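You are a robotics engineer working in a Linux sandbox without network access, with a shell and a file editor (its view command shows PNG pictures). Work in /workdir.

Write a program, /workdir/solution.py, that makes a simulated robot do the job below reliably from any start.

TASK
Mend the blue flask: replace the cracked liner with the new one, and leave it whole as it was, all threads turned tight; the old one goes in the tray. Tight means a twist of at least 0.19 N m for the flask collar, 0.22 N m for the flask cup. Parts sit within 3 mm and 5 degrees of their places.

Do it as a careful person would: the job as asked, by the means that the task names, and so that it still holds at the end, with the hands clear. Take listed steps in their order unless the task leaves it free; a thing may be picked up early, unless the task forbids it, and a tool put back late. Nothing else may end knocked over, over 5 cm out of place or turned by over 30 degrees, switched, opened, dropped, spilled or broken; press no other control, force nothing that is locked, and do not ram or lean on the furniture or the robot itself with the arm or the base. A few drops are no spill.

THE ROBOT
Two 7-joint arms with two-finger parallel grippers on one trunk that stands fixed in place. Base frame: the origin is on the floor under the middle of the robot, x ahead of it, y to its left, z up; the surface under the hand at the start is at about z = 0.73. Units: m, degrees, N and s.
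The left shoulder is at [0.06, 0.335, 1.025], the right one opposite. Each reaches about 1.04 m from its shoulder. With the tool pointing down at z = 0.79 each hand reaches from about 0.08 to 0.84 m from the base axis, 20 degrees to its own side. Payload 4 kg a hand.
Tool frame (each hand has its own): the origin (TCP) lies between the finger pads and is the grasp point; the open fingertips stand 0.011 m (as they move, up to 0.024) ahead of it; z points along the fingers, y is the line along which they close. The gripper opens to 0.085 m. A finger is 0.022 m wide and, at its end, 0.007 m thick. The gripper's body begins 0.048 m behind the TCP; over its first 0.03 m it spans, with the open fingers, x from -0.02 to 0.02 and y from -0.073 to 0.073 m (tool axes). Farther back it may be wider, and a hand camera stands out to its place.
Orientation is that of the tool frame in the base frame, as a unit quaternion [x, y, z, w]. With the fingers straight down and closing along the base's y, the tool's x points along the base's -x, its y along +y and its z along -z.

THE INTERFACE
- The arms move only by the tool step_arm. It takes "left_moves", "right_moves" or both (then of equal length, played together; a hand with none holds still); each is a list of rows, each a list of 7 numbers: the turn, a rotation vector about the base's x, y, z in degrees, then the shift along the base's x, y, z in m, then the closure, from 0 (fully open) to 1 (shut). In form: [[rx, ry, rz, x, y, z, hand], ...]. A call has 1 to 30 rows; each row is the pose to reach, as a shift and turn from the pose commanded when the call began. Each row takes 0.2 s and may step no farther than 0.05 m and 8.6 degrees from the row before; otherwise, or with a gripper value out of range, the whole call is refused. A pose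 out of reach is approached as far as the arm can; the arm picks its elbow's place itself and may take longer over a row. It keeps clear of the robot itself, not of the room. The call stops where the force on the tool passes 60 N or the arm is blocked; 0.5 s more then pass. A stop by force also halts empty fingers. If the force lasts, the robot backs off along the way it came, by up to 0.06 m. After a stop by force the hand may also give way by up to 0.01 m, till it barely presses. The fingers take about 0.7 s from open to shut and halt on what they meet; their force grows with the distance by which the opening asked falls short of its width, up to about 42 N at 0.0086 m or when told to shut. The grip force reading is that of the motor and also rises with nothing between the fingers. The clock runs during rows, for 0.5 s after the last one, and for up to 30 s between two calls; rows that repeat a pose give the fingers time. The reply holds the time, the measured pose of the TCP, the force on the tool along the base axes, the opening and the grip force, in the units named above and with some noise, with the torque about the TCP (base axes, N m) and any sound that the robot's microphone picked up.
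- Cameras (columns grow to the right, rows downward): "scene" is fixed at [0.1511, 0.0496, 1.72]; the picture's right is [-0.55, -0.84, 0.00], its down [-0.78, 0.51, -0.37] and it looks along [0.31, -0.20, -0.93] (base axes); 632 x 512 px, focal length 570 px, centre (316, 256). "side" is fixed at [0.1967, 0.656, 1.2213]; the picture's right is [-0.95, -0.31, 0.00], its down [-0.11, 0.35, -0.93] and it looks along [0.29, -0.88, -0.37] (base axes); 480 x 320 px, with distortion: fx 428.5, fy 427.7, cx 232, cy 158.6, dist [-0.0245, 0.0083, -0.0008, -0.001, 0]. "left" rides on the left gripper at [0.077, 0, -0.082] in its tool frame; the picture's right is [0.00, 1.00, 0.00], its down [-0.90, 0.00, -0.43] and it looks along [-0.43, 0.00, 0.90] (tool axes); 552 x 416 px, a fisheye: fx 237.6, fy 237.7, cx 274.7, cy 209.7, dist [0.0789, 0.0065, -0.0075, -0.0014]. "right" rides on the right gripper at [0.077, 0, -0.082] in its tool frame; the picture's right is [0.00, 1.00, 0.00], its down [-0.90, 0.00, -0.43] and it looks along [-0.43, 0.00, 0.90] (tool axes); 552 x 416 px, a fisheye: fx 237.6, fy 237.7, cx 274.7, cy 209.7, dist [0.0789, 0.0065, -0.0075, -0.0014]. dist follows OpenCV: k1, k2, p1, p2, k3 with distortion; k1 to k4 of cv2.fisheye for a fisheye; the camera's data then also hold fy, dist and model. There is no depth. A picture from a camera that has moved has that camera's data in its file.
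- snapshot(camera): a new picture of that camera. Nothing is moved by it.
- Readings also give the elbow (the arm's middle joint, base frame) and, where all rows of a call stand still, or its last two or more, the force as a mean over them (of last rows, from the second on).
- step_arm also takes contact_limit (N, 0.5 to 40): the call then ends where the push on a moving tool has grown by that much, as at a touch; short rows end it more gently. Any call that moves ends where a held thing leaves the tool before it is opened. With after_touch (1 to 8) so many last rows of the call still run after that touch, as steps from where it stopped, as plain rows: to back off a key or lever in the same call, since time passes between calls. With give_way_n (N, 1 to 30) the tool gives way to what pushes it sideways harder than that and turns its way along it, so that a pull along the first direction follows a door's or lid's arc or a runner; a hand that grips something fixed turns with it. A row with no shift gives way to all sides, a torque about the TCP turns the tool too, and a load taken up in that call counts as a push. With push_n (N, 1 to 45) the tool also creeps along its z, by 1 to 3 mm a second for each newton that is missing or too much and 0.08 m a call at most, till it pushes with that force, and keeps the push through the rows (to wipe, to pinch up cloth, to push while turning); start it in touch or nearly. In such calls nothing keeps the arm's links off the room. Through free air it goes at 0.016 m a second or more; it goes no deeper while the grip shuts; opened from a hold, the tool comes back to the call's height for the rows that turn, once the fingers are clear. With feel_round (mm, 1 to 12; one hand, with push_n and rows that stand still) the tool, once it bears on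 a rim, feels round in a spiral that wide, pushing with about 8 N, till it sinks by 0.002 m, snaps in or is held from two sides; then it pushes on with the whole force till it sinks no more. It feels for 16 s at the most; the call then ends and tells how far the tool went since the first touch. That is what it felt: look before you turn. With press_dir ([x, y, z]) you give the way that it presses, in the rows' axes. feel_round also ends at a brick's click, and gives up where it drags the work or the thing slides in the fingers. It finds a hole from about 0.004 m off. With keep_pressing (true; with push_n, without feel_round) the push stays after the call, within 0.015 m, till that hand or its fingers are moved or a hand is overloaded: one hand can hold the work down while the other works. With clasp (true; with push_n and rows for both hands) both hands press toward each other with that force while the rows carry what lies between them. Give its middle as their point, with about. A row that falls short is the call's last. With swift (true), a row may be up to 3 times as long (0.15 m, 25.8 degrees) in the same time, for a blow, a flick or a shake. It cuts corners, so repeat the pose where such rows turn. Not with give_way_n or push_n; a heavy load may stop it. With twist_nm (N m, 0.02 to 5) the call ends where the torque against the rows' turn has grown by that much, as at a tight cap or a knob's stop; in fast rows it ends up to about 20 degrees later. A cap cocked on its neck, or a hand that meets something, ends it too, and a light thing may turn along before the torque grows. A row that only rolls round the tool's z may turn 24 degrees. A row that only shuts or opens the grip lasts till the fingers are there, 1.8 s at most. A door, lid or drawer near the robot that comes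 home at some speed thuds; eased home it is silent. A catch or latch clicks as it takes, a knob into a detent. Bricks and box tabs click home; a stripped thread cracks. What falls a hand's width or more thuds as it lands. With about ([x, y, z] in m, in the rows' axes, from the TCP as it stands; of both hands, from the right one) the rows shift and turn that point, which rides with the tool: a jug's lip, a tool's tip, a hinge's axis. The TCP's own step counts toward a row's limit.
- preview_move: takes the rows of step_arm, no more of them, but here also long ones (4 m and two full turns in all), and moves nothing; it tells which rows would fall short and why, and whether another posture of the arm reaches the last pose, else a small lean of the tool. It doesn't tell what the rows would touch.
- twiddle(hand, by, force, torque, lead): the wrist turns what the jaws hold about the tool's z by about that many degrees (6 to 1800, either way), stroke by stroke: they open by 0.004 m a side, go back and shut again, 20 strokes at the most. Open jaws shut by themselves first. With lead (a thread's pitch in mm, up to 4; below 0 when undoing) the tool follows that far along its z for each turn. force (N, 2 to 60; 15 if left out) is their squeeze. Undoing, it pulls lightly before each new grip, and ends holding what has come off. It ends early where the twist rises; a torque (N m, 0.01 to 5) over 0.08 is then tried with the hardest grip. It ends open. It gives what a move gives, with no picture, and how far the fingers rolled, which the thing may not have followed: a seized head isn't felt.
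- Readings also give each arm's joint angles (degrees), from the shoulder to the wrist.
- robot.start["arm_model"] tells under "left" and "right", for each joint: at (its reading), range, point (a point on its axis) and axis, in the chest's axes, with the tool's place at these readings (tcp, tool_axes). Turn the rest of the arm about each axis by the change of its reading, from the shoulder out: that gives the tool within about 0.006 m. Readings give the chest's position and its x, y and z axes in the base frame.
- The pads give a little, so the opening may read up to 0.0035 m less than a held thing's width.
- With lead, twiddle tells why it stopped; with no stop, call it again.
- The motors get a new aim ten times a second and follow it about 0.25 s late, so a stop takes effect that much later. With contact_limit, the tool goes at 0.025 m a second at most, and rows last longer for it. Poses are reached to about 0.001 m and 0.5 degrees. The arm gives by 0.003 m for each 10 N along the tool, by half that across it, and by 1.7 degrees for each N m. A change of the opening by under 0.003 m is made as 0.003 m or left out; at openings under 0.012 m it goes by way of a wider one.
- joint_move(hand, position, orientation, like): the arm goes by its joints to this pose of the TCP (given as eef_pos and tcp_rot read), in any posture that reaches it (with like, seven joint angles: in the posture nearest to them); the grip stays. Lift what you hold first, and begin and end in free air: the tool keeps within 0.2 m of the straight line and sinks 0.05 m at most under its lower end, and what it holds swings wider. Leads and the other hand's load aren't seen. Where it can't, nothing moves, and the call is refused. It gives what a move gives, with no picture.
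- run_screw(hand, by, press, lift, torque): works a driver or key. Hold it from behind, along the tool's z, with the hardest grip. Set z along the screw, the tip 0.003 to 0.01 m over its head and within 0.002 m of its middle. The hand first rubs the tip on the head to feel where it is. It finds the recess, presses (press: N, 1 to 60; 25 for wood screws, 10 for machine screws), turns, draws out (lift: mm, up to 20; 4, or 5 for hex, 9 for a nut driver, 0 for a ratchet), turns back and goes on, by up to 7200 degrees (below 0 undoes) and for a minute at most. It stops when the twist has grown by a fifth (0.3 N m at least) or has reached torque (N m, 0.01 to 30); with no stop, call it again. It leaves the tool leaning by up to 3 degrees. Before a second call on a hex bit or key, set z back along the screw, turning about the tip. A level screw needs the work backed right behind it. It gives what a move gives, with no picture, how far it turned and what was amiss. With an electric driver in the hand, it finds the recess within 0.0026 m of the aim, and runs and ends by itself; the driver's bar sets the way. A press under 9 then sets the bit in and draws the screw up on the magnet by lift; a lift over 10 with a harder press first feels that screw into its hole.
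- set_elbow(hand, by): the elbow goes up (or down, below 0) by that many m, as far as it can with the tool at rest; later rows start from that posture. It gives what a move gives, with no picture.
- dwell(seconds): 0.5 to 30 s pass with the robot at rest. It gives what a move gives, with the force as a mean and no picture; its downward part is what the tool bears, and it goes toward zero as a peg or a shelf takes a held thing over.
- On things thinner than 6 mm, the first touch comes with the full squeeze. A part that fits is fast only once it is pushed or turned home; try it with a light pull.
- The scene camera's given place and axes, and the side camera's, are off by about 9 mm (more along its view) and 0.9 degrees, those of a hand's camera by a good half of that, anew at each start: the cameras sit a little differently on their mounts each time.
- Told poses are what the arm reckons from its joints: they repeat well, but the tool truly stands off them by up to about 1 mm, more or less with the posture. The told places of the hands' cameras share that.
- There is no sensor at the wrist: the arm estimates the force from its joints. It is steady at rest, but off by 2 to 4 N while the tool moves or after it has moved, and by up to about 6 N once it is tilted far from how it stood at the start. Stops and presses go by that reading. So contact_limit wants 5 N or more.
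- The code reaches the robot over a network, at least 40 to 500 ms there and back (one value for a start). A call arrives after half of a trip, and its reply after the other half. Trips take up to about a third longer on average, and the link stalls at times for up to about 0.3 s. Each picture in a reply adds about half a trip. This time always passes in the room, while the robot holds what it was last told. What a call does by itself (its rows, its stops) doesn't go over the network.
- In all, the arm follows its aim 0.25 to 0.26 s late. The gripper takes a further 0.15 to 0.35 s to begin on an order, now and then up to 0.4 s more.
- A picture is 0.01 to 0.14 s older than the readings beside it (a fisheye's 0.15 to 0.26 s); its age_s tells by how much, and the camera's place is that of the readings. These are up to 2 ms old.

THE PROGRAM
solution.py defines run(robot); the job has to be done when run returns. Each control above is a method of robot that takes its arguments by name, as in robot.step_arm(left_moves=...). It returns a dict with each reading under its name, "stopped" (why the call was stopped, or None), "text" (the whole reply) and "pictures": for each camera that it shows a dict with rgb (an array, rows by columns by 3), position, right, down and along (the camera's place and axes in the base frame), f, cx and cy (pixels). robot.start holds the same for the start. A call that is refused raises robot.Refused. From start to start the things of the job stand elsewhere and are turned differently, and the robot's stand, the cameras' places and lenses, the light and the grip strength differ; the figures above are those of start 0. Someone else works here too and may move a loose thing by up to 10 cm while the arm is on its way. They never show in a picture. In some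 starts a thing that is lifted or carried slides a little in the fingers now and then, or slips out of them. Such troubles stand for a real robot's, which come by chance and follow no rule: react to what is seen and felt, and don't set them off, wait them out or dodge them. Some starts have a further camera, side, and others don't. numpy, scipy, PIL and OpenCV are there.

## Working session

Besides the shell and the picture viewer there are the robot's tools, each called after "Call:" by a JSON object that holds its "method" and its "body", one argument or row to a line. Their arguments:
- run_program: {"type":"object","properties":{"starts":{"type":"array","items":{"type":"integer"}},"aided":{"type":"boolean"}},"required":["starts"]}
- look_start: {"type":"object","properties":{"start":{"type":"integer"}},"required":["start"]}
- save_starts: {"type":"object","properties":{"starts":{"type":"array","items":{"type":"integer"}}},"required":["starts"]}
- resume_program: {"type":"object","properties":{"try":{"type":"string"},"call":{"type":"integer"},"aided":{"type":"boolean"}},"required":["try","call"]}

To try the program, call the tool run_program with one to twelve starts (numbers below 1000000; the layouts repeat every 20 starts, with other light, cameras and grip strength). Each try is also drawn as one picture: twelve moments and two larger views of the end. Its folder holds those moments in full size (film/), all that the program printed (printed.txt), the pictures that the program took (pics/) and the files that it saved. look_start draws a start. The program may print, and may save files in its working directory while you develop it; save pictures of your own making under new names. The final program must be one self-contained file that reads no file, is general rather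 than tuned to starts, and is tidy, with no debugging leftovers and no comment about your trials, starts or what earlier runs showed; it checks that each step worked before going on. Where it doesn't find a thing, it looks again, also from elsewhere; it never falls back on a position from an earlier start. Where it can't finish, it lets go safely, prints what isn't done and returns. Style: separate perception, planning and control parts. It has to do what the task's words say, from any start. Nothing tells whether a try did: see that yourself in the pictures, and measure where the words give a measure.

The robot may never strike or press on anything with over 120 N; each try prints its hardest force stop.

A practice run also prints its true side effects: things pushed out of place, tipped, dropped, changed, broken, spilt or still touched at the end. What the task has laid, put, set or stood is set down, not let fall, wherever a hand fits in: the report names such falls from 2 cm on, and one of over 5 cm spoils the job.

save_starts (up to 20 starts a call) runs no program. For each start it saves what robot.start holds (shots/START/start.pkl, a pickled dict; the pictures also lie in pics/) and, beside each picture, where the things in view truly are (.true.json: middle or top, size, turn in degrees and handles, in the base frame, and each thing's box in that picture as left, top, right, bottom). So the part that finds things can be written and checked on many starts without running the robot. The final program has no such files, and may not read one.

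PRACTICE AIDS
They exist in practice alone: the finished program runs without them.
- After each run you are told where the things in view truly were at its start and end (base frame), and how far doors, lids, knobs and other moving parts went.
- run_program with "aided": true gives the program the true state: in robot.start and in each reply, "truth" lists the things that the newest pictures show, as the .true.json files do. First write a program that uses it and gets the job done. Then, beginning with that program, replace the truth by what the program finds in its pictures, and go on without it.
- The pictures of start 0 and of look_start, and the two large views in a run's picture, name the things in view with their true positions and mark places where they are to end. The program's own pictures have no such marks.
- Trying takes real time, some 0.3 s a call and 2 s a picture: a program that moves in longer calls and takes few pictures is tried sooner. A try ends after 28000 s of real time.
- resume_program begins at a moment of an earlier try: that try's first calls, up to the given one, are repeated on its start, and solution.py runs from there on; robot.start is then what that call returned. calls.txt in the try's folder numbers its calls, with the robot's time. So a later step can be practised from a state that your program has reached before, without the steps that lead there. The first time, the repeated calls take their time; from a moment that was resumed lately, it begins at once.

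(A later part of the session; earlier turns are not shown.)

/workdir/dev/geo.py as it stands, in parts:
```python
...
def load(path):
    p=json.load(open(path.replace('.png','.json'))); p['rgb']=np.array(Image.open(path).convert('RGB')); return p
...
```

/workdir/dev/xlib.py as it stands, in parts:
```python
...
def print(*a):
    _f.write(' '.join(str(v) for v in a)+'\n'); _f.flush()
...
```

```bash
cd /workdir && sed -n 330,571p src/f_job.py; cat src/a_head.py
```

```text
        if np.linalg.norm(scene.flask.xy - self.home) > 0.02:
            way = plan_return(scene, self.home)
            say('return', way, scene.hold)
            if way is None:
                print("The flask stays where it was worked on: the way back to its place is not free.")
            else:
                if scene.hold and scene.hold.azimuth != way.azimuth:
                    self.release_flask()
                if scene.hold is None:
                    self.reach_for_flask(way)
                self.shift_flask(way)
        if scene.hold:
            self.release_flask()
        self.home = None

    # ---- threads

    def regrip(self, part, undone, roll):
        """Opens, rolls the wrist and takes a threaded part again; undone is how far it stands from tight."""
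        hand = self.right
        foot = self.scene.flask.foot + (part.seat + np.clip(part.pitch * undone / 360, 0, part.thread)) * UP
        hand.set_gap(open_gap(part))
        if hand.orientation[2, 2] < -0.999 and abs(roll - hand.roll) > 30:
            hand.turn(roll - hand.roll, 18)
        hand.go(foot + part.grip_height * UP, RIGHT.down(foot, roll))
        hand.grip(part, foot)

    def unscrew(self, part, start):
        """Turns a part, which is undone by some angle at the start, stroke by stroke till a light pull frees it."""
        for undone in start + STROKE * np.arange(8):
            at_end = undone >= part.turns
            if at_end and self.pull_free():
                return
            if undone > start:
                self.regrip(part, undone, -STROKE / 2)
            if at_end:      # one that only rests on its thread will not turn back before it has been turned on a little
                self.right.turn(-30, 7.2, push_n=5, twist_nm=0.32)
            if self.right.turn(STROKE, 7.5, part.pitch * STROKE / 360):
                raise Trouble(f"the {part.name} does not turn")
        raise Trouble(f"the {part.name} does not come off")

    def twist(self, samples):
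        """The torque between the two hands about the vertical, as both feel it."""
        total = 0.0
        for sample in range(samples):
            if sample:
                self.rig.call("dwell", seconds=0.5)
            total += self.right.reading("ft_torque")[2] - self.left.reading("ft_torque")[2]
        return total / (2 * samples)

    def tighten(self, slack, undone):
        """Turns on in small steps; tells whether it is tight, which takes a firmer twist short of the thread's end."""
        start = self.right.roll
        for _ in range(14):
            self.right.turn(-1.5, 1.5)
            say('tight', round(self.right.roll, 1), round(self.twist(1) - slack, 2))
            needed = TIGHT if start - self.right.roll > undone + 5 else FIRM
            if self.twist(1) - slack > needed and self.twist(4) - slack > TIGHT:
                return True
        return False

    def screw_on(self, part):
        hand, undone = self.right, part.turns
        self.regrip(part, undone, STROKE / 2)
        slack = self.twist(4)
        for _ in range(16):
            if hand.roll < 20 - STROKE / 2:
                self.regrip(part, undone, STROKE / 2)
            start, room = hand.roll, hand.roll + STROKE / 2
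            angle, pace = (undone - 40, 7.2) if undone > 60 else (75, 2.5)
            stopped = hand.turn(-min(angle, room), pace, push_n=5, twist_nm=0.32)
            say('screw', part.name, stopped, round(undone - start + hand.roll), hand.position, round(slack, 2))
            if stopped and self.tighten(slack, undone - start + hand.roll):
                say('TIGHT at', round(undone - start + hand.roll))
                return
            undone -= start - hand.roll
        raise Trouble(f"the {part.name} does not get tight")

    # ---- taking apart and putting together

    def pull_free(self):
        """Tries the gripped part with two light pulls; tells whether it came off, and eases back if it did not."""
        left, right, part = self.left, self.right, self.right.load.part
        before = {hand: (hand.position, hand.orientation) for hand in (left, right)}
        apart = right.position[2] - left.position[2]
        right.note_load()
        self.scene.fitted.remove(part)
        for _ in range(2):
            right.feel(0.012 * UP, 15.0, 20 * (part is CUP))
            say('pull', part.name, round(right.position[2] - left.position[2] - apart, 4), right.reading('wrist_force'))
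            if right.position[2] - left.position[2] > apart + 0.008:
                if left.load_pose.foot[2] > self.scene.table + 0.003:
                    left.go(*before[left], 0.004)
                return True
        self.scene.fitted.append(part)
        self.rig.move(before, 0.004, settle=True)
        return False

    def take_off(self, part):
        scene, hand = self.scene, self.right
        self.measure_flask()
        loose = part.pitch > 0 and self.lift_of(part) > 0.0035
        foot = scene.flask.foot + (part.seat + loose * part.thread) * UP
        self.close_on(hand, part, foot, RIGHT.down(foot, -STROKE / 2 if part.pitch else -90))
        if part.pitch:
            self.unscrew(part, loose * part.turns)
        elif not self.pull_free():
            raise Trouble(f"the {part.name} is stuck")
        if part is CUP:     # it fits closely over the collar, and is kept turning so that it does not catch there
            hand.feel(0.04 * UP, 15.0, -0.6 * hand.roll)
        self.set_down(hand)

    def seat(self, part):
        """Lowers the held part into its place, feeling for the way in where it catches on a rim."""
        hand = self.right
        for attempt in range(3):
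            if attempt:
                hand.feel_round(0.002 + 0.002 * attempt)
            above = hand.lower(self.scene.table + part.seat + part.thread)
            say('seat', part.name, round(above, 4), hand.load_pose.xy - self.scene.flask.xy)
            if above < (0.003 if part.pitch else 0.011):
                return
            if part.pitch and above < 0.02 and self.lift_of(part) < part.thread + 0.0025:
                return
        raise Trouble(f"the {part.name} does not go into its place")

    def put_on(self, part):
        scene, hand = self.scene, self.right
        self.measure_flask()
        self.pick_up(hand, part)
        if not -2 < hand.load.lean < (26 if part is NEW_LINER else 2):
            self.set_down(hand)
            return
        orientation = RIGHT.down(scene.flask.xy, STROKE / 2 if part.pitch else 0, hand.load.lean)
        self.carry(hand, scene.flask.xy, orientation, scene.over_flask)
        sunk, turned = hand.follow_load(hand.look())
        if turned or sunk > 0.008:
            self.set_down(hand)
            return
        self.check_hold()
        self.seat(part)
        scene.fitted.append(part)
        if part.pitch:
            self.screw_on(part)
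        self.let_go(hand)
        if part.pitch and self.lift_of(part) > 0.0025:
            raise Trouble(f"the {part.name} has not gone all the way down")
        self.secured += 1

    def stow_old_liner(self):
        """Sees that the old liner stands in the tray, and takes it there if it does not."""
        scene, hand = self.scene, self.right
        self.locate(hand, OLD_LINER)
        self.watch([hand.look()])
        self.stowed = scene.tray.outside(scene.loose[OLD_LINER].xy) < -0.02
        if self.stowed:
            self.let_go(hand)
        else:
            self.pick_up(hand, OLD_LINER)
            self.set_down(hand)

    # ---- the whole

    def next_step(self):
        """What is to be done next; None once the job is done."""
        scene, whole = self.scene, self.secured == len(ASSEMBLY)
        if OLD_LINER in scene.loose and not scene.in_tray(scene.loose[OLD_LINER].xy):
            return self.stow_old_liner
        if whole and not self.stowed:
            return self.stow_old_liner
        if whole:
            return None if self.home is None else self.put_flask_back
        if scene.hold is None:
            return self.take_hold
        if len(scene.fitted) > self.secured:
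            return partial(self.take_off, scene.fitted[-1])
        return partial(self.put_on, ASSEMBLY[self.secured])

    def clear_hands(self):
        """Stands down what is carried, lets go of the flask and brings both hands up to rest."""
        scene = self.scene
        for hand in (self.right, self.left):
            if hand.closure == 1.0 and not hand.load:
                hand.set_gap(min(hand.gap + 0.02, FULL_GAP))
        for hand in (self.right, self.left):
            if hand.points_down:
                if hand.load and hand.load.part not in scene.fitted:
                    self.set_down(hand)
                if np.linalg.norm(hand.position - hand.arm.rest_pose()[0]) > 0.04:
                    self.let_go(hand)
                    hand.go(*hand.arm.rest_pose())
                hand.set_gap(FULL_GAP)
            else:
                if scene.hold:
                    self.release_flask()
                hand.go(*SIDEWAYS_REST)

    def give_up(self):
        """Lets go of everything as gently as it can, and tells what is not done."""
        scene = self.scene
        for hand in (self.right, self.left) if scene else ():
            with suppress(Trouble):
                if hand.points_down and hand.load and hand.load.part not in scene.fitted:
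                    hand.lower(scene.table)
                    self.let_go(hand)
        with suppress(Trouble):
            if scene:
                self.clear_hands()
        for part in ASSEMBLY[self.secured:]:
            print(f"Not done: the {part.name} is not known to be in place on the flask.")
        if not self.stowed:
            print("Not done: the cracked liner is not known to be in the tray.")

    def mend(self):
        for attempt in range(ATTEMPTS):
            try:
                if self.scene:
                    self.clear_hands()
                self.survey(attempt)
                fallen = [part for part in self.scene.fallen if part is not OLD_LINER or not self.stowed]
                if fallen:
                    self.stand_up(fallen[0])
                    continue
                for _ in range(30):
                    step = self.next_step()
                    if step is None:
                        print("Done: the flask is mended and the cracked liner is in the tray.")
                        return
                    step()
            except Trouble as trouble:
                print(f"Trouble: {trouble}.")
                if self.scene:
                    self.scene.barred += trouble.barred
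                say('TROUBLE', trouble)
            except (IndexError, ValueError) as error:
                print(f"Trouble: no sense can be made of what is seen ({error}).")
                say('TROUBLE CRASH', error)
        self.give_up()


def run(robot):
    Job(robot).mend()
"""Mend the blue flask: swap its cracked liner for the new one and screw it together again.

The left hand holds the casing from the side while the right hand works from above.
The file has five parts: known shapes, perception, planning, control and the job itself.
Lengths are in metres and angles in degrees, in the robot's base frame.
"""
from contextlib import suppress
from copy import copy
from dataclasses import dataclass, replace
from functools import cached_property, partial
from itertools import chain, combinations, islice, product

import cv2
import numpy as np
from numpy.lib.stride_tricks import sliding_window_view
from scipy import ndimage
from scipy.spatial.transform import Rotation


def say(*a):
    pass


# ======================================================================================
# Known shapes
# ======================================================================================

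TABLE_GUESS = 0.73
UP = np.array([0.0, 0.0, 1.0])
FULL_GAP = 0.085
CAMERA_IN_TOOL = np.array([0.077, 0.0, -0.082])
CAMERA_AXES_IN_TOOL = np.array([[0.0, 1.0, 0.0], [-0.902, 0.0, -0.432], [-0.432, 0.0, 0.902]])


def wrap(angle):
    return (angle + 180.0) % 360.0 - 180.0


def heading(angle):
    return np.array([np.cos(np.radians(angle)), np.sin(np.radians(angle))])


def rotation(vector):
    return Rotation.from_rotvec(vector, degrees=True).as_matrix()


def at(xy, z):
    return np.array([xy[0], xy[1], z], float)


@dataclass(frozen=True)
class Shape:
    """A round part. Its outline and its circular edges (the top one first) are (radius, height over its foot)."""
    name: str
    outline: tuple
    rings: tuple
    colour: str
    grip_height: float = 0.0    # of the tool's centre over the foot
    width: float = 0.0          # where it is gripped
    seat: float = 0.0           # of its foot over the casing's foot, when it is in place
    pitch: float = 0.0          # of its thread
    tilts: tuple = ()           # of its axis, at which it comes to rest when it has fallen over
    waist: float = 0.0          # how far from its foot it is gripped then
    skin: str = ""              # its colour there
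    first_turn: float = 90.0    # when it stands on its head; a top-heavy part must get past its balance at once

    @property
    def height(self):
        return self.outline[-1][1]

    @property
    def radius(self):
        return max(radius for radius, _ in self.outline)

    @property
    def thread(self):
        """How far over its place the part rests before it is screwed on."""
        return 0.006 if self.pitch else 0.0

    @property
    def turns(self):
        """The angle from the start of its thread to the end."""
        return 360 * self.thread / self.pitch

    def radius_at(self, height):
        radii, heights = np.transpose(self.outline)
        return np.interp(height, heights, radii, left=0.0, right=0.0)


def in_millimetres(*pairs):
    return tuple((a / 1000, b / 1000) for a, b in pairs)


CASING = Shape("casing", in_millimetres((32.5, 0), (32.5, 126), (29.5, 126.1), (29.5, 138), (26.3, 138.1), (26.3, 150)),
               in_millimetres((24, 150), (26.3, 150), (32.5, 126), (32.5, 0)), "blue", 0.085, 0.065)
BARREL = replace(CASING, outline=CASING.outline[:2], rings=CASING.rings[2:])    # what the cup leaves in view
NEW_LINER = Shape("new liner",
                  in_millimetres((21, 0), (23, 4), (23, 140), (22, 146), (19.5, 151.5), (16.5, 155), (16.5, 174)),
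                  in_millimetres((13.3, 174), (16.5, 174), (16.5, 155)), "dark", 0.180, 0.033, 0.008,
                  tilts=(90,), waist=0.105, skin="silver")
OLD_LINER = replace(NEW_LINER, name="cracked liner", skin="bronze")
COLLAR = Shape("collar", in_millimetres((29, 0), (29, 22), (20.3, 31), (20.3, 37.5)),
               in_millimetres((20.3, 37.5), (17.3, 37.5), (29, 22), (29, 0)), "black", 0.026, 0.058, 0.138, 0.003,
               tilts=(180,), waist=0.011, skin="black", first_turn=128.0)
STOPPER = Shape("stopper", in_millimetres((12.5, 0), (13, 14.9), (19, 15), (19, 29), (17, 31)),
                in_millimetres((18.3, 30.3), (19, 15)), "red", 0.0345, 0.038, 0.167,
                tilts=(60, 90, 180), waist=0.022, skin="red")
CUP = Shape("cup", in_millimetres((32.5, 0), (32.5, 38), (28.2, 76.5), (27, 79), (25, 80)),
            in_millimetres((27, 79), (32.5, 0)), "cream", 0.046, 0.065, 0.126, 0.004,
            tilts=(96, 180), waist=0.028, skin="cream")
ASSEMBLY = (NEW_LINER, COLLAR, STOPPER, CUP)
PARTS = (OLD_LINER, *ASSEMBLY)
TRAY_SIZE = np.array([0.23, 0.13, 0.03])
TRAY_FLOOR = 0.004


def flask_shape(parts):
    """The casing with these parts in place, as one shape."""
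    parts = [CASING, *parts]
    corners = sorted({round(part.seat + height, 5) for part in parts for _, height in part.outline})
    heights = [corners[0]] + [h + d for h in corners[1:-1] for d in (-1e-6, 1e-6)] + [corners[-1] - 1e-6]
    outline = tuple((max(float(part.radius_at(h - part.seat)) for part in parts), h) for h in heights)
    parts.sort(key=lambda part: -part.seat - part.height)
    rings = tuple((radius, part.seat + height) for part in parts for radius, height in part.rings)
    return Shape("flask", outline, rings, parts[0].colour)


def hand_boxes(gap):
    """The fingers and the palm as boxes (low corner, high corner) in the tool frame, at a finger gap."""
    tip = 0.0245 - 0.0135 * (gap / FULL_GAP) ** 3
    half = gap / 2
    boxes = [((-0.030, -0.040, -0.090), (0.030, 0.040, -0.064))]
    for side in (-1, 1):
        for inner, outer, back, front, width in ((half, half + 0.010, tip - 0.040, tip, 0.011),
                                                 (half + 0.004, half + 0.031, tip - 0.062, tip - 0.040, 0.016),
                                                 (half / 2 + 0.008, half + 0.031, -0.085, tip - 0.055, 0.020)):
            low, high = sorted((side * inner, side * outer))
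            boxes.append(((-width, low, back), (width, high, front)))
    return np.array(boxes)


def box_points(box, step):
    """Points on the faces of a box."""
    axes = [np.linspace(low, high, int(np.ceil((high - low) / step)) + 1) for low, high in zip(*box)]
    points = np.stack(np.meshgrid(*axes, indexing="ij"), -1).reshape(-1, 3)
    return points[(np.isclose(points, box[0]) | np.isclose(points, box[1])).any(1)]
```

```bash
cd /workdir && cat dev/says.py dev/show.py dev/mk.sh dev/x_tip2.py; ls runs | tail -30; ls runs/048_start4202; cat dev/hook.py | head -80
```

```text
import sys,json,glob
d=glob.glob('/workdir/runs/*'+sys.argv[1])[-1]; on=False; n=0; lim=int(sys.argv[2]) if len(sys.argv)>2 else 30
keys=sys.argv[3].split(',') if len(sys.argv)>3 else ['TROUBLE','fallen','stand','stood','preview','scene']
for l in open(d+'/calls.jsonl'):
    c=json.loads(l)
    if c['call']!='say': continue
    t=c['text']; on|=t.startswith('TROUBLE')
    if on and any(t.startswith(k) for k in keys):
        print(c['n'],t.replace('array','').replace('np.float64','').replace('np.float32','').replace('  ',' ')[:260]); n+=1
        if n>=lim: break
import sys,json,glob,re,numpy as np
np.set_printoptions(precision=4,suppress=True,linewidth=200)
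# show.py run [from_call] [to_call] [flags: c calls, t truth]
d=glob.glob('/workdir/runs/*'+sys.argv[1]+'*')[-1] if not sys.argv[1].startswith('/') else sys.argv[1]
a=int(sys.argv[2]) if len(sys.argv)>2 else 0; b=int(sys.argv[3]) if len(sys.argv)>3 else 10**6; fl=sys.argv[4] if len(sys.argv)>4 else ''
last={}; t=0
for l in open(d+'/calls.jsonl'):
    c=json.loads(l)
    if c['call']!='say': t=c['reply'].get('time_s',t)
    ch=[]
    if c['call']!='say':
        for x in c['reply'].get('truth') or []:
            if 'centre' in x and re.search('flask|liner|tray',x['name']):
                v=(*x['centre'],x.get('tilt',0),x.get('yaw',0)); o=last.get(x['name'])
                if o is None or np.abs(np.array(v[:3])-o[:3]).max()>0.0015 or abs(v[3]-o[3])>1 or ('y' in fl and abs(v[4]-o[4])>2):
                    ch.append(f"{x['name'].replace('flask ','')} {v[:3]} t{v[3]} y{v[4]:.0f}"); last[x['name']]=v
    if not a<=c['n']<=b: continue
    if c['call']=='say': print(c['n'],f'{t:.0f}s',c['text'].replace('np.float64','').replace('np.float32','')[:230]); continue
    r=c['reply']
    if ch and 't' in fl: print(c['n'],'   T',*ch,sep=' | ')
    if 'c' in fl and c['call'] not in('snapshot','start','preview_move'):
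        h='left' if 'left_moves' in c['args'] and 'right_moves' not in c['args'] or c['args'].get('hand')=='left' else 'right'
        print(c['n'],f'{t:.0f}s','/'.join(c['stack'][-4:-1]),h[0],r[h+'_eef_pos'],'F',r[h+'_wrist_force'],'gap',r[h+'_finger_gap'],(r['stopped'] or '')[:70],r.get('sound') or r.get('sounds') or '')
    elif r.get('stopped') and 's' in fl: print(c['n'],'STOP',r['stopped'][:100])
#!/bin/bash
# mk.sh [experiment]: development build with the logging hook
cd /workdir; cat src/*.py "$@" dev/hook.py > solution.py; python -c "import solution"


# ---- development only: tips one part over during the job, then lets the program go on
import random as _random
_carry, _plan = Job.carry, {}
def _tipping_carry(self, hand, xy, orientation, height):
    if not _plan:
        rng = _random.Random(int(abs(self.rig.robot.start['right_eef_pos'][0]) * 1e5) + 11)
        _plan.update(rng=rng, part=rng.choice([CUP, COLLAR, COLLAR, STOPPER, NEW_LINER, OLD_LINER]), done=False)
    part, rng, scene = hand.load.part, _plan['rng'], self.scene
    if part is not _plan['part'] or _plan['done']:
        return _carry(self, hand, xy, orientation, height)
    _plan['done'] = True
    spots = [p for _, p in islice(spots_for(scene, part, scene.flask.xy), 60)]
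    tall = part.height > 0.1
    for _ in range(200):
        spot = xy if part is OLD_LINER or not spots else rng.choice(spots)
        roll, lean = rng.uniform(-110, 110), rng.choice([-1, 1]) * rng.uniform(18, 22) if tall else 68
        z = 0.03 + part.grip_height if tall else 0.065
        poses = poses_between(hand.arm, (*spot, scene.table + 0.25 + tall * 0.1, roll, 0), (*spot, scene.table + z, roll, lean), 5)
        if room_along(scene, hand.arm, poses, part.width) > -0.01 and hand.can_follow(poses): break
    else:
        return _carry(self, hand, xy, orientation, height)
    xy = spot
    _carry(self, hand, xy, hand.arm.down(xy, roll, hand.load.lean), height)
    hand.follow(poses)
    hand.set_gap(open_gap(part))
    self.rig.call('dwell', seconds=3)
    hand.follow(poses[::-1])
    print('TEST DROP', part.name, np.round(xy, 2))
    raise Trouble(f"the {part.name} was dropped for the test")
Job.carry = _tipping_carry
044_start81004
044_start81007
044_start81014
045_start4000
045_start4001
045_start4005
045_start4007
045_start4010
045_start4012
045_start4015
045_start4019
046_start4000
047_start4100
047_start4101
047_start4102
047_start4103
047_start4105
047_start4107
047_start4110
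047_start4114
048_start4202
048_start4204
048_start4206
048_start4208
048_start4209
048_start4211
048_start4213
048_start4214
048_start4216
048_start4217
calls.jsonl
calls.txt
film
film.png
pics
printed.txt
solution.py


# ---- development only: logs every call and reply
import json as _json
class _Spy:
    def __init__(s, r):
        s._r = r; s.start = r.start; s.Refused = r.Refused; s._f = open('calls.jsonl', 'w'); s._n = 0
        s._log('start', {}, r.start)
    def _plain(s, v):
        if isinstance(v, dict): return {k: s._plain(x) for k, x in v.items() if k not in ('rgb', 'box')}
        if isinstance(v, (list, tuple)): return [s._plain(x) for x in v]
        if isinstance(v, np.ndarray): return v.tolist()
        if isinstance(v, np.generic): return v.item()
        return v
    def _log(s, name, k, r):
        import sys
        stack = []; f = sys._getframe(2)
        while f and f.f_code.co_name != 'run': stack.append(f.f_code.co_name); f = f.f_back
        s._f.write(_json.dumps({'n': s._n, 'call': name, 'stack': stack[::-1], 'args': s._plain(k), 'reply': s._plain(r)}) + '\n'); s._f.flush()
    def say(s, *a):
        s._f.write(_json.dumps({'n': s._n, 'call': 'say', 'text': ' '.join(str(v) for v in a)}) + '\n'); s._f.flush()
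    def __getattr__(s, name):
        f = getattr(s._r, name)
        def call(**k):
            s._n += 1
            try: r = f(**k)
            except s._r.Refused as e:
                s.say('REFUSED', name, e); raise
            s._log(name, k, r); return r
        return call
_run = run
def run(robot):
    global say
    np.set_printoptions(precision=4, suppress=True, linewidth=200)
    spy = _Spy(robot); say = spy.say
    _run(spy)
```

```bash
cd /workdir && cat src/c_find.py
```

```text
# ======================================================================================
# Perception: finding and measuring the round parts
# ======================================================================================

SEEN, SURE = 0.2, 0.35      # qualities of a match


@dataclass
class Pose:
    """Where a round part is: the middle of its foot and the direction of its axis."""
    foot: np.ndarray
    axis: np.ndarray
    quality: float = 0.0

    @property
    def xy(self):
        return self.foot[:2]

    @property
    def tilt(self):
        return np.degrees(np.arccos(np.clip(self.axis[2], -1.0, 1.0)))

    def along(self, height):
        """Points on the axis."""
        return self.foot + np.multiply.outer(height, self.axis)

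    def circle(self):
        """Unit vectors all round the axis."""
        return heading(np.arange(0, 360, 15)).T @ np.linalg.svd(self.axis[None])[2][1:]

    def moved(self, shift, turn, pivot):
        matrix = rotation(turn)
        return Pose(pivot + matrix @ (self.foot - pivot) + shift, matrix @ self.axis)


def contour(shape, pose, eye):
    """The points of a part's silhouette and circular edges that can be seen from eye, with their tangents."""
    toward = eye - pose.foot
    eye_height = toward @ pose.axis
    front = toward - eye_height * pose.axis + 1e-9 * np.cross(pose.axis, (0.6, 0.8, 0.1))
    distance = np.linalg.norm(front)
    frame = np.array([front / distance, np.cross(pose.axis, front / distance), pose.axis])
    points, tangents = [], []
    for radius, height in shape.rings:
        angle = np.linspace(0, 2 * np.pi, int(radius / 0.0003), endpoint=False)
        points.append(np.column_stack([radius * np.cos(angle), radius * np.sin(angle), 0 * angle + height]))
        tangents.append(np.column_stack([-np.sin(angle), np.cos(angle), 0 * angle]))
    for (r0, h0), (r1, h1) in zip(shape.outline, shape.outline[1:]):
        share = np.arange(0.0015, h1 - h0, 0.003) / (h1 - h0)
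        radius, height, slope = r0 + share * (r1 - r0), h0 + share * (h1 - h0), (r1 - r0) / (h1 - h0)
        cos = (radius - slope * (height - eye_height)) / distance
        radius, height, cos = (v[abs(cos) < 0.98] for v in (radius, height, cos))
        for sin in (np.sqrt(1 - cos ** 2), -np.sqrt(1 - cos ** 2)):
            points.append(np.column_stack([radius * cos, radius * sin, height]))
            tangents.append(np.column_stack([slope * cos, slope * sin, 0 * cos + 1]))
    points, tangents = np.concatenate(points), np.concatenate(tangents)
    sight = (distance, 0, eye_height) - points
    sight /= np.linalg.norm(sight, axis=1, keepdims=True)
    along = points[:, None] + sight[:, None] * np.geomspace(0.002, 0.2, 16)[:, None]
    hidden = (np.hypot(along[..., 0], along[..., 1]) < shape.radius_at(along[..., 2]) - 0.0005).any(1)
    return pose.foot + points[~hidden] @ frame, tangents[~hidden] @ frame


def visible_contour(shape, pose, view):
    """The contour's points that a view shows, with their pixels, their normals there and their weights."""
    points, tangents = contour(shape, pose, view.origin)
    seen = view.read(view.clear, view.project(points)) > 0.5
    points, pixels = points[seen], view.project(points[seen])
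    course = view.project(points + 1e-4 * tangents[seen]) - pixels
    length = np.linalg.norm(course, axis=1)
    return points, pixels, course[:, ::-1] * (1, -1) / length[:, None], np.minimum(length / 0.05, 1.0)


def edges_across(view, pixels, normals, reach):
    """How much like an edge the picture is at each half pixel along each normal, from 0 to 1."""
    steps = np.arange(-2 * reach, 2 * reach + 1) / 2
    line = pixels[:, None] + normals[:, None] * steps[:, None]
    aside = normals[:, None, ::-1] * (1, -1)
    tones = sum(view.read(view.tones, line + k * aside) for k in (-1.2, 0, 1.2)) / 3
    slope = np.linalg.norm(np.gradient(tones, 0.5, axis=1), axis=2)
    lengthwise = np.linalg.norm(view.read(view.tones, line + aside) - view.read(view.tones, line - aside), axis=2) / 2
    strength = slope / (ndimage.maximum_filter1d(slope, 9, axis=1) + lengthwise + 2.5)
    return strength ** 2 * view.read(view.clear, line)


def fit(shape, views, pose, reach, lift=0.0):
    """Shifts an upright part sideways within reach, and up or down within lift, till its contour lies on edges."""
    freedoms = np.diag([reach, reach, lift])[:3 if lift else 2]
    for span, count in ((1.0, 23 if lift else 33), (0.3, 11), (0.12, 9)):
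        steps = [np.linspace(-span, span, count)] * len(freedoms)
        trials = np.stack(np.meshgrid(*steps), -1).reshape(-1, len(freedoms))
        scores, total = np.zeros(len(trials)), 1e-9
        for view in views:
            points, pixels, normals, weight = visible_contour(shape, pose, view)
            if len(points) < 20:
                continue
            rates = ((view.project(points + 0.01 * freedoms[:, None]) - pixels) * normals).sum(-1) * 100
            extent = int(min(abs(rates).sum(0).max() * span, 80)) + 4
            blur = np.median(np.linalg.norm(rates, axis=0)) * span / (count - 1) * 2
            edges = ndimage.gaussian_filter1d(edges_across(view, pixels, normals, extent), max(blur, 0.3), axis=1)
            places = np.clip(2 * (trials @ rates + extent), 0, 4 * extent - 1e-3)
            index, rows = places.astype(int), np.arange(len(points))
            scores += (edges[rows, index] * (1 - places + index) + edges[rows, index + 1] * (places - index)) @ weight
            total += weight.sum()
        best = (scores / total - 0.02 * (trials ** 2).sum(1)).argmax()
        pose = Pose(pose.foot + trials[best] @ freedoms, pose.axis, scores[best] / total)
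    return pose


def colour_share(shape, views, pose):
    """How well the top of a part at this pose has the part's colour; 0 where it cannot be seen."""
    inner = shape is COLLAR
    radius, height = (0.0245, 0.0265) if inner else (0.7 * shape.rings[0][0], shape.height)
    points = pose.foot + height * pose.axis + radius * pose.circle()
    votes = np.concatenate([view.read(view.colours[shape.colour], view.project(points))
                            [view.read(view.clear, view.project(points)) > 0.5] for view in views])
    return votes.mean() if len(votes) > 6 else 0.0


def top_likeness(shape, views, grid, foot_height):
    """For each cell, how much the views agree that the round top of an upright part lies over it."""
    radius, height = shape.rings[0]
    cells = np.arange(-int(0.04 / grid.step), int(0.04 / grid.step) + 1) * grid.step
    spread, angle = np.hypot(cells[:, None], cells), np.arctan2(cells, cells[:, None])
    ring = np.exp(-0.5 * ((spread - radius) / (0.6 * grid.step)) ** 2)
    disc = abs(spread - 0.022) < 0.004 if shape is COLLAR else spread < 0.85 * radius
    total, seen = 0.0, 0.0
    for view in views:
        pixels = view.project(grid.points(foot_height + height))
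        clear = view.read(view.clear, pixels)
        down, across = np.gradient(view.read(view.tones, pixels), axis=(0, 1))
        scale = cv2.erode(clear, np.ones((3, 3))) / ((down ** 2 + across ** 2).sum(2) + 25)
        edge = (cv2.filter2D((down ** 2 - across ** 2).sum(2) * scale, -1, ring * np.cos(2 * angle) / ring.sum())
                + cv2.filter2D(2 * (down * across).sum(2) * scale, -1, ring * np.sin(2 * angle) / ring.sum()))
        colour = cv2.filter2D(view.read(view.colours[shape.colour], pixels) * clear, -1, disc / disc.sum())
        total = total + np.maximum(edge, 0) * colour
        seen = seen + cv2.filter2D(clear, -1, disc / disc.sum())
    return total / (seen + 0.15 * len(views))


def judge(shape, views, foot):
    """The pose of an upright part close to a place; its quality tells how well the views bear it out."""
    pose = fit(shape, views, Pose(foot, UP), 0.005)
    return replace(pose, quality=pose.quality * ramp(colour_share(shape, views, pose), 0.0, 0.55))


def find(shape, views, foot_height, near=None, reach=0.13, allowed=None):
    """The likeliest pose of an upright part, anywhere on the table or near a point; None if it is not seen."""
    grid = Grid(0.002) if near is None else Grid(0.002, near[:2] - reach - 0.04, near[:2] + reach + 0.04)
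    likeness = top_likeness(shape, views, grid, foot_height)
    if near is not None:
        likeness *= np.linalg.norm(grid.xy - near[:2], axis=2) < reach
    if allowed is not None:
        likeness *= allowed(grid.xy)
    peaks = (likeness == ndimage.maximum_filter(likeness, 11)) & (likeness > max(0.04, 0.4 * likeness.max()))
    found = [judge(shape, views, at(xy, foot_height)) for xy in grid.xy[peaks][np.argsort(-likeness[peaks])[:4]]]
    say('find', shape.name, [(round(p.quality, 2), p.xy.round(4).tolist()) for p in found[:3]])
    return max((pose for pose in found if pose.quality > SEEN), key=lambda pose: pose.quality, default=None)


def find_slide(shape, pose, before, now, pivot, hinge):
    """How far a held part has sunk, and turned about the line between the fingers, from one view to another."""
    points, pixels, normals, weight = visible_contour(shape, pose, now)
    pattern, edges = edges_across(before, pixels, normals, 4), edges_across(now, pixels, normals, 44)
    pattern = (pattern - pattern.mean(1, keepdims=True)) * weight[:, None]
    match = np.einsum("ik,isk->is", pattern, sliding_window_view(edges, pattern.shape[1], axis=1))
    sinks, turns = np.arange(-0.002, 0.0201, 0.0005), np.arange(-20, 20.1, 0.5)
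    turned = pivot + (points - pivot) @ rotation(turns[:, None] * hinge).transpose(0, 2, 1)
    offsets = ((now.project(turned - sinks[:, None, None, None] * UP) - pixels) * normals).sum(-1)
    scores = match[np.arange(len(points)), np.clip(2 * offsets + 80.5, 0, 160).astype(int)].sum(-1)
    sink, turn = np.unravel_index(scores.argmax(), scores.shape)
    say('slide', shape.name, round(sinks[sink] * 1000, 1), turns[turn], round(match[:, 80].sum() / scores.max(), 2))
    return (sinks[sink], turns[turn]) if scores.max() > 2 * match[:, 80].sum() else (0.0, 0.0)


def track(shape, views, known, allowed):
    """A part's pose near its known one; None if the views do not show it."""
    pose = judge(shape, views, known.foot)
    if pose.quality > SURE:
        return pose
    other = find(shape, views, known.foot[2], known.xy, allowed=allowed)
    if other and other.quality > max(SURE, 1.5 * pose.quality):
        return other
    return pose if pose.quality > SEEN else None


# ======================================================================================
# Perception: the tray and the rest of the table
# ======================================================================================

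@dataclass
class Tray:
    xy: np.ndarray
    yaw: float

    def outside(self, xy):
        """How far points lie outside the rim, seen from above; below zero inside."""
        offset = np.asarray(xy) - self.xy
        beyond = abs(np.stack([offset @ heading(self.yaw), offset @ heading(self.yaw + 90)], -1)) - TRAY_SIZE[:2] / 2
        return np.linalg.norm(np.maximum(beyond, 0), axis=-1) + np.minimum(beyond.max(-1), 0)

    def relief(self, xy):
        """How high its rim or floor is over the table at these points."""
        outside = self.outside(xy)
        return np.select([outside > 0, outside > -0.006], [0.0, TRAY_SIZE[2]], TRAY_FLOOR)


def tally(views, grid, height, colour):
    """Per cell at a height: the summed share of a colour over the views, and how many views see it."""
    votes, seen = 0.0, 0.0
    for view in views:
        pixels = view.project(grid.points(height))
        clear = view.read(view.clear, pixels)
        votes, seen = votes + view.read(view.colours[colour], pixels) * clear, seen + clear
    return votes, seen


def find_tray(views, table, known=None):
    """The dull rectangle of the tray's size with wood round it.

    A known tray is given up only if another place fits clearly better and wood shows where it stood.
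    """
    grid = Grid(0.004) if known is None else Grid(0.004, known.xy - 0.28, known.xy + 0.28)
    wood, seen = tally(views, grid, table + 0.7 * TRAY_SIZE[2], "wood")
    dull = tally(views, grid, table + 0.7 * TRAY_SIZE[2], "dull")[0]
    patch = Grid(grid.step, (-0.16, -0.16), (0.161, 0.161)).xy
    best, tray, to_beat = 0.0, None, 0.35 if known is None else 0.6
    for yaw in np.arange(0, 180, 3):
        outside = Tray(np.zeros(2), yaw).outside(patch)
        score = 1.0
        for votes, zone in ((dull, outside < -0.004), (wood, abs(outside - 0.014) < 0.009)):
            kernel = (zone / zone.sum()).astype(np.float32)
            share, covered = (cv2.filter2D(v, -1, kernel, borderType=cv2.BORDER_CONSTANT)
                              for v in (votes / (seen + 0.01), seen / (seen + 0.01)))
            score = score * share / np.maximum(covered, 0.6)
        if known is not None:
            distance = np.linalg.norm(grid.xy - known.xy, axis=2)
            score *= distance < 0.13
            if abs(wrap(2 * (yaw - known.yaw))) < 10:
                to_beat = max(to_beat, 1.25 * score[distance < 0.008].max())
        if score.max() > best:
            best, tray = score.max(), Tray(grid.xy[score > 0.99 * score.max()].mean(0), yaw)
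    say('tray', round(best, 2), round(to_beat, 2), tray)
    if best <= to_beat:
        return known
    if known is None:
        return tray
    left_bare = (known.outside(grid.xy) < -0.004) & (tray.outside(grid.xy) > 0) & (wood > 0.25 + 0.25 * seen)
    say('bare', left_bare.sum() * grid.step ** 2)
    return tray if left_bare.sum() * grid.step ** 2 > 0.001 else known


class Surroundings:
    """The bare table and whatever else stands on it, leaving out the things of the job."""

    def __init__(self, views, table, tray, spots):
        self.grid, self.table = Grid(0.01), table
        votes, seen = tally(views, self.grid, table, "wood")
        bare = votes > np.clip(0.3 * seen, 0.6, 1.8)
        on_table = np.maximum.accumulate(bare, axis=0)
        bare |= on_table & (tray.outside(self.grid.xy) < 0.025)
        for xy in spots:
            bare |= on_table & (np.linalg.norm(self.grid.xy - xy, axis=2) < 0.055)
        self.bare_reach = (ndimage.distance_transform_edt(np.pad(bare, 1))[1:-1, 1:-1] - 0.5) * self.grid.step

        clutter = ~bare & (seen > 0.5) & (on_table | ~bare.any(0))
        pale = ndimage.uniform_filter(tally(views, self.grid, table, "pale")[0] / (seen + 0.01), 9) > 0.3
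        boards = ndimage.binary_opening(clutter & pale, np.ones((6, 6)))
        heights = np.where(clutter, 0.015, -1.0)
        for row in range(1, len(heights)):
            heights[row] = np.where(boards[row], np.clip(heights[row - 1], 0, 0.27) + 0.016, heights[row])
        free = np.arange(0, 0.45, self.grid.step) > heights[..., None]
        self.distances = (ndimage.distance_transform_edt(free) - 0.5) * self.grid.step

    def bare_radius(self, xy):
        """Radius of the bare wood round points."""
        return self.grid.read(self.bare_reach, xy)

    def distance(self, points):
        cells = (points - at(self.grid.low, self.table)) / self.grid.step
        values = ndimage.map_coordinates(self.distances, cells.reshape(-1, 3).T, order=1, mode="nearest")
        return values.reshape(points.shape[:-1])


# ======================================================================================
# Perception: parts that have fallen over
# ======================================================================================

def resting(shape, xy, tilt, azimuth, floor):
    """The pose of a part with its middle over a point, tilted toward an azimuth, on ground of height floor(xy)."""
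    sin, cos = np.sin(np.radians(tilt)), np.cos(np.radians(tilt))
    axis, under = at(sin * heading(azimuth), cos), at(cos * heading(azimuth), -sin)
    pose, heights = Pose(at(xy, 0.0) - shape.height / 2 * axis, axis), np.linspace(0, shape.height, 60)
    belly = pose.along(heights) + shape.radius_at(heights)[:, None] * under
    return Pose(pose.foot + (floor(belly[:, :2]) - belly[:, 2]).max() * UP, axis)


def settled(shape, xy, tilt, azimuth, floor):
    """As resting, but a long part takes the place and slant at which it lies lowest, as across the tray's rim."""
    ways = product((0.0, -0.01, 0.01), range(-20, 21)) if shape.height > 0.1 else [(0.0, 0)]
    poses = [(resting(shape, xy + slide * heading(azimuth), tilt + slant, azimuth, floor), slide)
             for slide, slant in ways]
    return min(poses, key=lambda entry: entry[0].along(shape.height / 2)[2] + 0.4 * abs(entry[1]))[0]


def colour_from_above(views, grid, height, colour):
    """Per cell at a height, the share of a colour; the steepest views count most."""
    points, share, total = grid.points(height), 0.0, 1e-3
    for view in views:
        pixels, sight = view.project(points), view.origin - points
        weight = view.read(view.clear, pixels) * (sight[..., 2] / np.linalg.norm(sight, axis=2)) ** 8
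        share, total = share + weight * view.read(view.colours[colour], pixels), total + weight
    return (share / total).astype(np.float32)


def stencil(shape, pose, step):
    """A filter that sets what lies within a part's outline from above against what lies just round it."""
    half, fine = int((shape.height + shape.radius) / 2 / step) + 8, 4
    inside = np.zeros(((2 * half + 1) * fine,) * 2, np.float32)
    for ends in zip(shape.outline, shape.outline[1:]):
        points = np.vstack([pose.along(height) + 0.88 * radius * pose.circle() for radius, height in ends])
        cv2.fillConvexPoly(inside, cv2.convexHull(((points[:, 1::-1] / step + half + 0.5) * fine).astype(np.int32)), 1)
    around = (ndimage.distance_transform_edt(1 - inside) < 0.008 / step * fine) - inside
    return cv2.resize(inside / inside.mean() - around / around.mean(), None, fx=1 / fine, fy=1 / fine,
                      interpolation=cv2.INTER_AREA) / (2 * half + 1) ** 2


def guess_fallen(shape, views, grid, table, tilt, allowed):
    """Contrast, place and azimuth wherever the colour suits the outline of a part at a tilt, best first."""
    azimuths = np.arange(0, 360 if tilt < 180 else 1, 5 if shape.height > 0.1 else 10)
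    poses = [resting(shape, np.zeros(2), tilt, azimuth, lambda xy: table) for azimuth in azimuths]
    colour = colour_from_above(views, grid, poses[0].along(shape.height / 2)[2], shape.skin)
    if tilt == 180:     # the colour then shows as a ring
        colour = cv2.morphologyEx(colour, cv2.MORPH_CLOSE, cv2.getStructuringElement(cv2.MORPH_ELLIPSE, (21, 21)))
    contrast = np.array([cv2.filter2D(colour, -1, stencil(shape, pose, grid.step)) for pose in poses]) * allowed
    peaks = (contrast == ndimage.maximum_filter(contrast, (1, 21, 21))) & (contrast > max(0.5 * contrast.max(), 0.04))
    return [(contrast[k, i, j], grid.xy[i, j], azimuths[k])
            for k, i, j in np.argwhere(peaks)[np.argsort(-contrast[peaks])[:80]]]


def judge_fallen(shape, views, pose):
    """The pose of a fallen part, whose foot may show, close to a guess."""
    return fit(replace(shape, rings=tuple({*shape.rings, shape.outline[0]})), views, pose, 0.012)


def find_fallen(shape, views, table, floor, allowed):
    """The likeliest pose of a part that lies on its side or stands on its head; None if it is not seen."""
    grid, found = Grid(0.002), []
    for tilt in shape.tilts:
        for contrast, xy, azimuth in guess_fallen(shape, views, grid, table, tilt, allowed(grid.xy)):
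            pose = judge_fallen(shape, views, settled(shape, xy, tilt, azimuth, floor))
            found += [(pose.quality * contrast ** 0.3, pose)] if pose.quality > SEEN else []
    say('fallen', shape.name, len(found), [(round(k, 2), round(p.quality, 2), p.along(shape.height / 2).round(3).tolist(), round(np.degrees(np.arccos(p.axis[2]))), round(np.degrees(np.arctan2(p.axis[1], p.axis[0])))) for k, p in sorted(found, key=lambda p: -p[0])[:3]])
    return max(found, key=lambda entry: entry[0], default=(0.0, None))[1]
```

```bash
cd /workdir && cat > dev/elb.py <<'E'
import json,glob,numpy as np,pickle
rows=[]
for d in sorted(glob.glob('/workdir/runs/0[34]*')):
    try: f=open(d+'/calls.jsonl')
    except: continue
    for l in f:
        if '"call": "say"' in l[:40]: continue
        try: c=json.loads(l)
        except: continue
        r=c['reply']
        if 'right_elbow' not in r: continue
        st=r.get('stopped') or ''
        rows.append((d[-14:],c['n'],r['right_elbow'],r['left_elbow'],st,'/'.join(c['stack'][-4:-1]),r['right_eef_pos']))
pickle.dump(rows,open('/workdir/tmp/elb.pkl','wb'))
for x in rows:
    if 'blocked' in x[4]: print(x)
E
timeout 500 python dev/elb.py | cut -c1-260
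```

```text
('/048_start4202', 238, [0.3019, -0.4359, 1.3521], [0.0881, 0.3239, 1.4451], 'stopped in row 4 (right hand): the arm was blocked (upper arm on something outside); the commanded pose is now the measured one', 'follow/go/move', [0.6361, -0.1812, 0.8935])
('/048_start4213', 89, [0.274, -0.5841, 1.2829], [0.461, 0.3781, 1.1429], 'stopped in row 3 (right hand): the arm was blocked (upper arm on something outside); the commanded pose is now the measured one', 'follow/go/move', [0.3962, -0.2459, 0.8226])
('/048_start4214', 139, [0.2421, -0.4269, 1.392], [0.0909, 0.3241, 1.4438], 'stopped in row 5 (right hand): the arm was blocked (upper arm on something outside); the commanded pose is now the measured one', 'follow/go/move', [0.4192, -0.1229, 0.9022])
('/048_start4214', 140, [0.273, -0.426, 1.3749], [0.0909, 0.3241, 1.4438], 'stopped in row 12 (right hand): the arm was blocked (upper arm on something outside); the commanded pose is now the measured one', 'lower/feel/move', [0.4193, -0.1202, 0.8662])
('/048_start4214', 141, [0.3051, -0.438, 1.3491], [0.0909, 0.3241, 1.4438], 'stopped in row 11 (right hand): the arm was blocked (upper arm on something outside); the commanded pose is now the measured one', 'lower/feel/move', [0.42, -0.1135, 0.8348])
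```

View /workdir/runs/048_start4214/film.png

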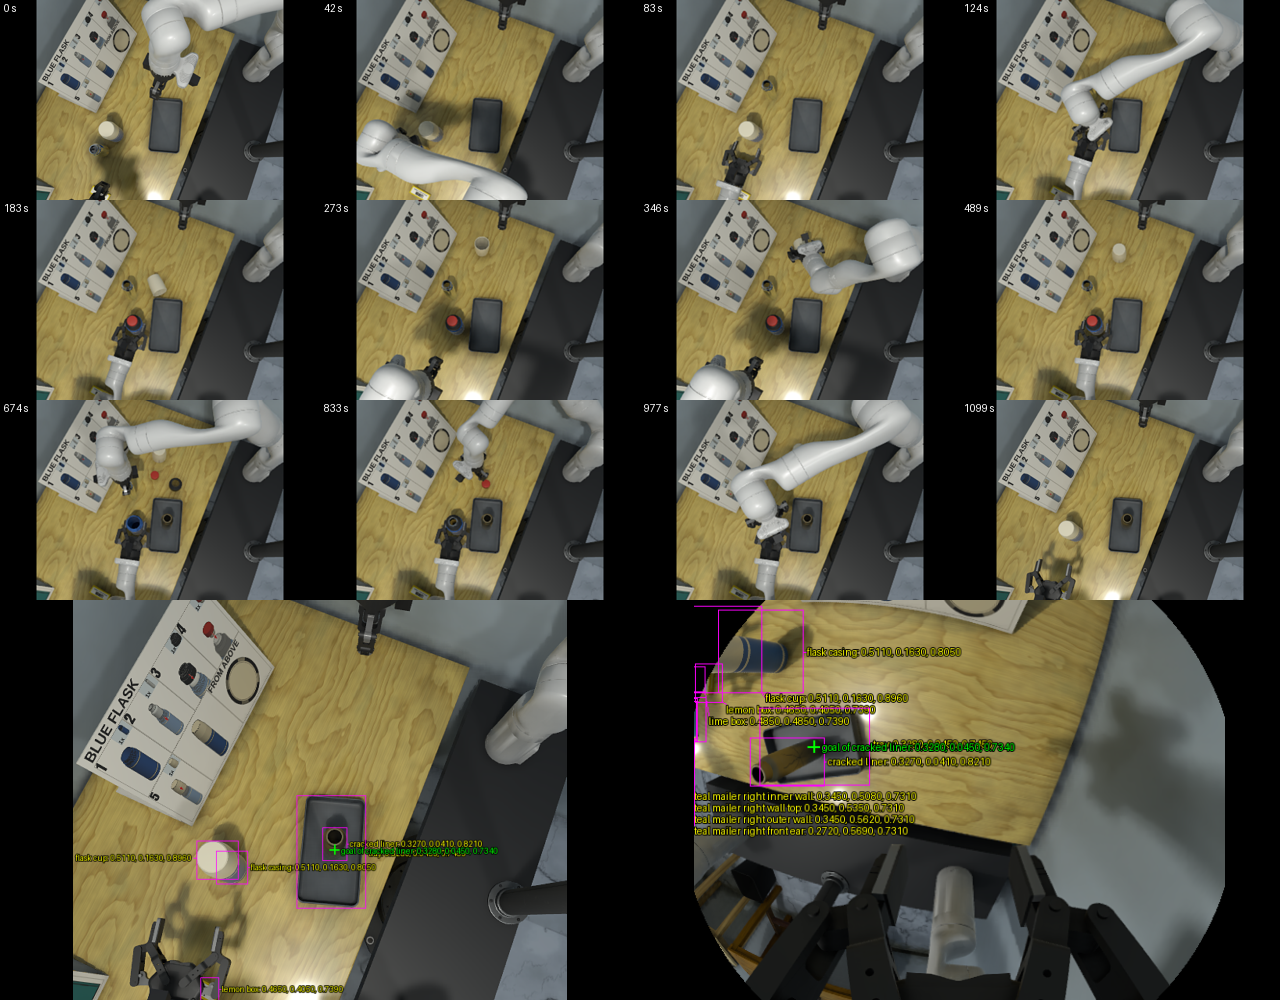

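```bash
cd /workdir && cat > dev/elb2.py <<'E'
import pickle,numpy as np,collections
rows=pickle.load(open('/workdir/tmp/elb.pkl','rb'))
by=collections.defaultdict(list)
for x in rows: by[x[0]].append(x)
for k,v in by.items():
    e=np.array([x[2] for x in v]); l=np.array([x[3] for x in v])
    i=e[1:,1].argmin()+1; j=l[1:,1].argmax()+1
    print(k,'R0',e[0][1],'Rmin',e[i],v[i][5],'| L0',l[0][1],'Lmax',l[j],v[j][5])
E
timeout 500 python dev/elb2.py | tail -48 | cut -c1-200
```

```text
s/030_start242 R0 -0.0671 Rmin [ 0.2079 -0.069   1.319 ] rows | L0 0.3992 Lmax [0.4599 0.3992 1.1371] rows
s/031_start242 R0 -0.0671 Rmin [ 0.2081 -0.0701  1.3201] feel/move | L0 0.3992 Lmax [0.4599 0.3992 1.1371] feel/move
s/032_start230 R0 -0.0869 Rmin [ 0.1549 -0.1041  1.367 ] pull_free/feel/move | L0 0.405 Lmax [0.4562 0.4062 1.1438] pull_free/feel/move
s/033_start242 R0 -0.0671 Rmin [ 0.2129 -0.08    1.327 ] pull_free/feel/move | L0 0.3992 Lmax [0.459 0.4   1.138] pull_free/feel/move
s/036_start314 R0 -0.272 Rmin [ 0.0561 -0.346   1.4449] survey/tour/move | L0 0.3369 Lmax [0.398  0.5549 1.1349] release_flask/go/move
s/036_start318 R0 -0.322 Rmin [ 0.053  -0.346   1.4452] survey/tour/move | L0 0.3901 Lmax [0.4459 0.4649 1.124 ] release_flask/go/move
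s/037_start304 R0 -0.277 Rmin [ 0.04   -0.3519  1.4449] tour/move/_forced | L0 0.3609 Lmax [0.35   0.617  1.1261] go/move/_forced
s/037_start311 R0 -0.322 Rmin [ 0.0398 -0.3522  1.4451] tour/move/_forced | L0 0.3189 Lmax [0.451  0.4341 1.1398] go/move/_forced
s/037_start317 R0 -0.2929 Rmin [ 0.0399 -0.351   1.4449] tour/move/_forced | L0 0.4829 Lmax [0.439  0.4689 1.1421] go/move/_forced
s/037_start318 R0 -0.322 Rmin [ 0.0491 -0.3461  1.4451] tour/move/_forced | L0 0.3901 Lmax [0.434 0.481 1.144] go/move/_forced
/040_start1000 R0 -0.3951 Rmin [ 0.174  -0.3951  1.425 ] survey/tour/change_posture | L0 0.3061 Lmax [0.246  0.4259 1.39  ] take_hold/reach_for_flask/change_posture
/040_start1007 R0 -0.3001 Rmin [ 0.0541 -0.3469  1.445 ] survey/tour/move | L0 0.3391 Lmax [0.445 0.454 1.141] release_flask/go/move
/041_start1000 R0 -0.3801 Rmin [ 0.1111 -0.3801  1.44  ] tour/change_posture | L0 0.429 Lmax [0.244  0.4269 1.39  ] take_hold/reach_for_flask/change_posture
/042_start1007 R0 -0.3001 Rmin [ 0.0541 -0.3469  1.445 ] survey/tour/move | L0 0.3391 Lmax [0.446  0.4502 1.1421] release_flask/go/move
/042_start2001 R0 -0.2693 Rmin [ 0.2041 -0.3849  1.4172] bring/go/move | L0 0.241 Lmax [0.364  0.6001 1.1309] grasp_flask/go/move
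/042_start2002 R0 -0.2721 Rmin [ 0.0551 -0.3469  1.4452] survey/tour/move | L0 0.3391 Lmax [0.422 0.507 1.147] release_flask/go/move
/042_start2004 R0 -0.2719 Rmin [ 0.3101 -0.3858  1.359 ] fly/go/move | L0 0.436 Lmax [0.4191 0.521  1.1321] release_flask/go/move
/042_start2006 R0 -0.3568 Rmin [ 0.166  -0.3649  1.4312] bring/go/move | L0 0.338 Lmax [0.4361 0.487  1.1311] release_flask/go/move
/042_start2008 R0 -0.297 Rmin [ 0.055  -0.3471  1.4452] survey/tour/move | L0 0.351 Lmax [0.4521 0.4249 1.1459] release_flask/go/move
/042_start2010 R0 -0.3081 Rmin [ 0.056  -0.3451  1.445 ] survey/tour/move | L0 0.3329 Lmax [0.4331 0.482  1.1461] grasp_flask/go/move
/042_start2012 R0 -0.2442 Rmin [ 0.059  -0.3521  1.445 ] survey/tour/move | L0 0.5279 Lmax [0.358  0.606  1.1319] grasp_flask/go/move
/042_start2013 R0 -0.3109 Rmin [ 0.231  -0.357   1.4081] fly/go/move | L0 0.334 Lmax [0.432  0.4841 1.147 ] release_flask/go/move
/042_start2015 R0 -0.3581 Rmin [ 0.1482 -0.3581  1.4352] survey/tour/change_posture | L0 0.318 Lmax [0.4569 0.433  1.1199] grasp_flask/go/move
/042_start2016 R0 -0.396 Rmin [ 0.1531 -0.396   1.4299] survey/tour/change_posture | L0 0.3068 Lmax [0.2468 0.4249 1.3899] take_hold/reach_for_flask/change_posture
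/042_start2017 R0 -0.3221 Rmin [ 0.0539 -0.3452  1.4451] survey/tour/move | L0 0.338 Lmax [0.4541 0.4638 1.0861] release_flask/go/move
/045_start4000 R0 -0.392 Rmin [ 0.1539 -0.392   1.4299] survey/tour/change_posture | L0 0.2919 Lmax [0.245  0.428  1.3901] clear_hands/go/move
/045_start4001 R0 -0.2551 Rmin [ 0.0569 -0.3491  1.445 ] survey/tour/move | L0 0.3322 Lmax [0.3619 0.602  1.1329] release_flask/go/move
/045_start4005 R0 -0.2929 Rmin [ 0.041 -0.351  1.445] _mend/tour/move | L0 0.4861 Lmax [0.414  0.5249 1.1431] grasp_flask/go/move
/045_start4007 R0 -0.3268 Rmin [ 0.0199 -0.3828  1.44  ] bring/go/move | L0 0.3553 Lmax [0.4531 0.4299 1.1358] release_flask/go/move
/045_start4010 R0 -0.298 Rmin [ 0.04   -0.351   1.4449] _mend/tour/move | L0 0.335 Lmax [0.4331 0.4809 1.148 ] grasp_flask/go/move
/045_start4012 R0 -0.26 Rmin [ 0.055 -0.347  1.445] survey/tour/move | L0 0.496 Lmax [0.3579 0.607  1.1321] release_flask/go/move
/045_start4015 R0 -0.4109 Rmin [ 0.144  -0.4109  1.429 ] survey/tour/change_posture | L0 0.3178 Lmax [0.0179 0.3691 1.442 ] survey/tour/move
/045_start4019 R0 -0.366 Rmin [ 0.1019 -0.366   1.442 ] survey/tour/change_posture | L0 0.321 Lmax [0.2428 0.4291 1.3912] clear_hands/go/moveTraceback (most recent call last):
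  File "/workdir/dev/elb2.py", line 7, in <module>
    i=e[1:,1].argmin()+1; j=l[1:,1].argmax()+1
      ~~~~~~~~~~~~~~^^
ValueError: attempt to get argmin of an empty sequence
```

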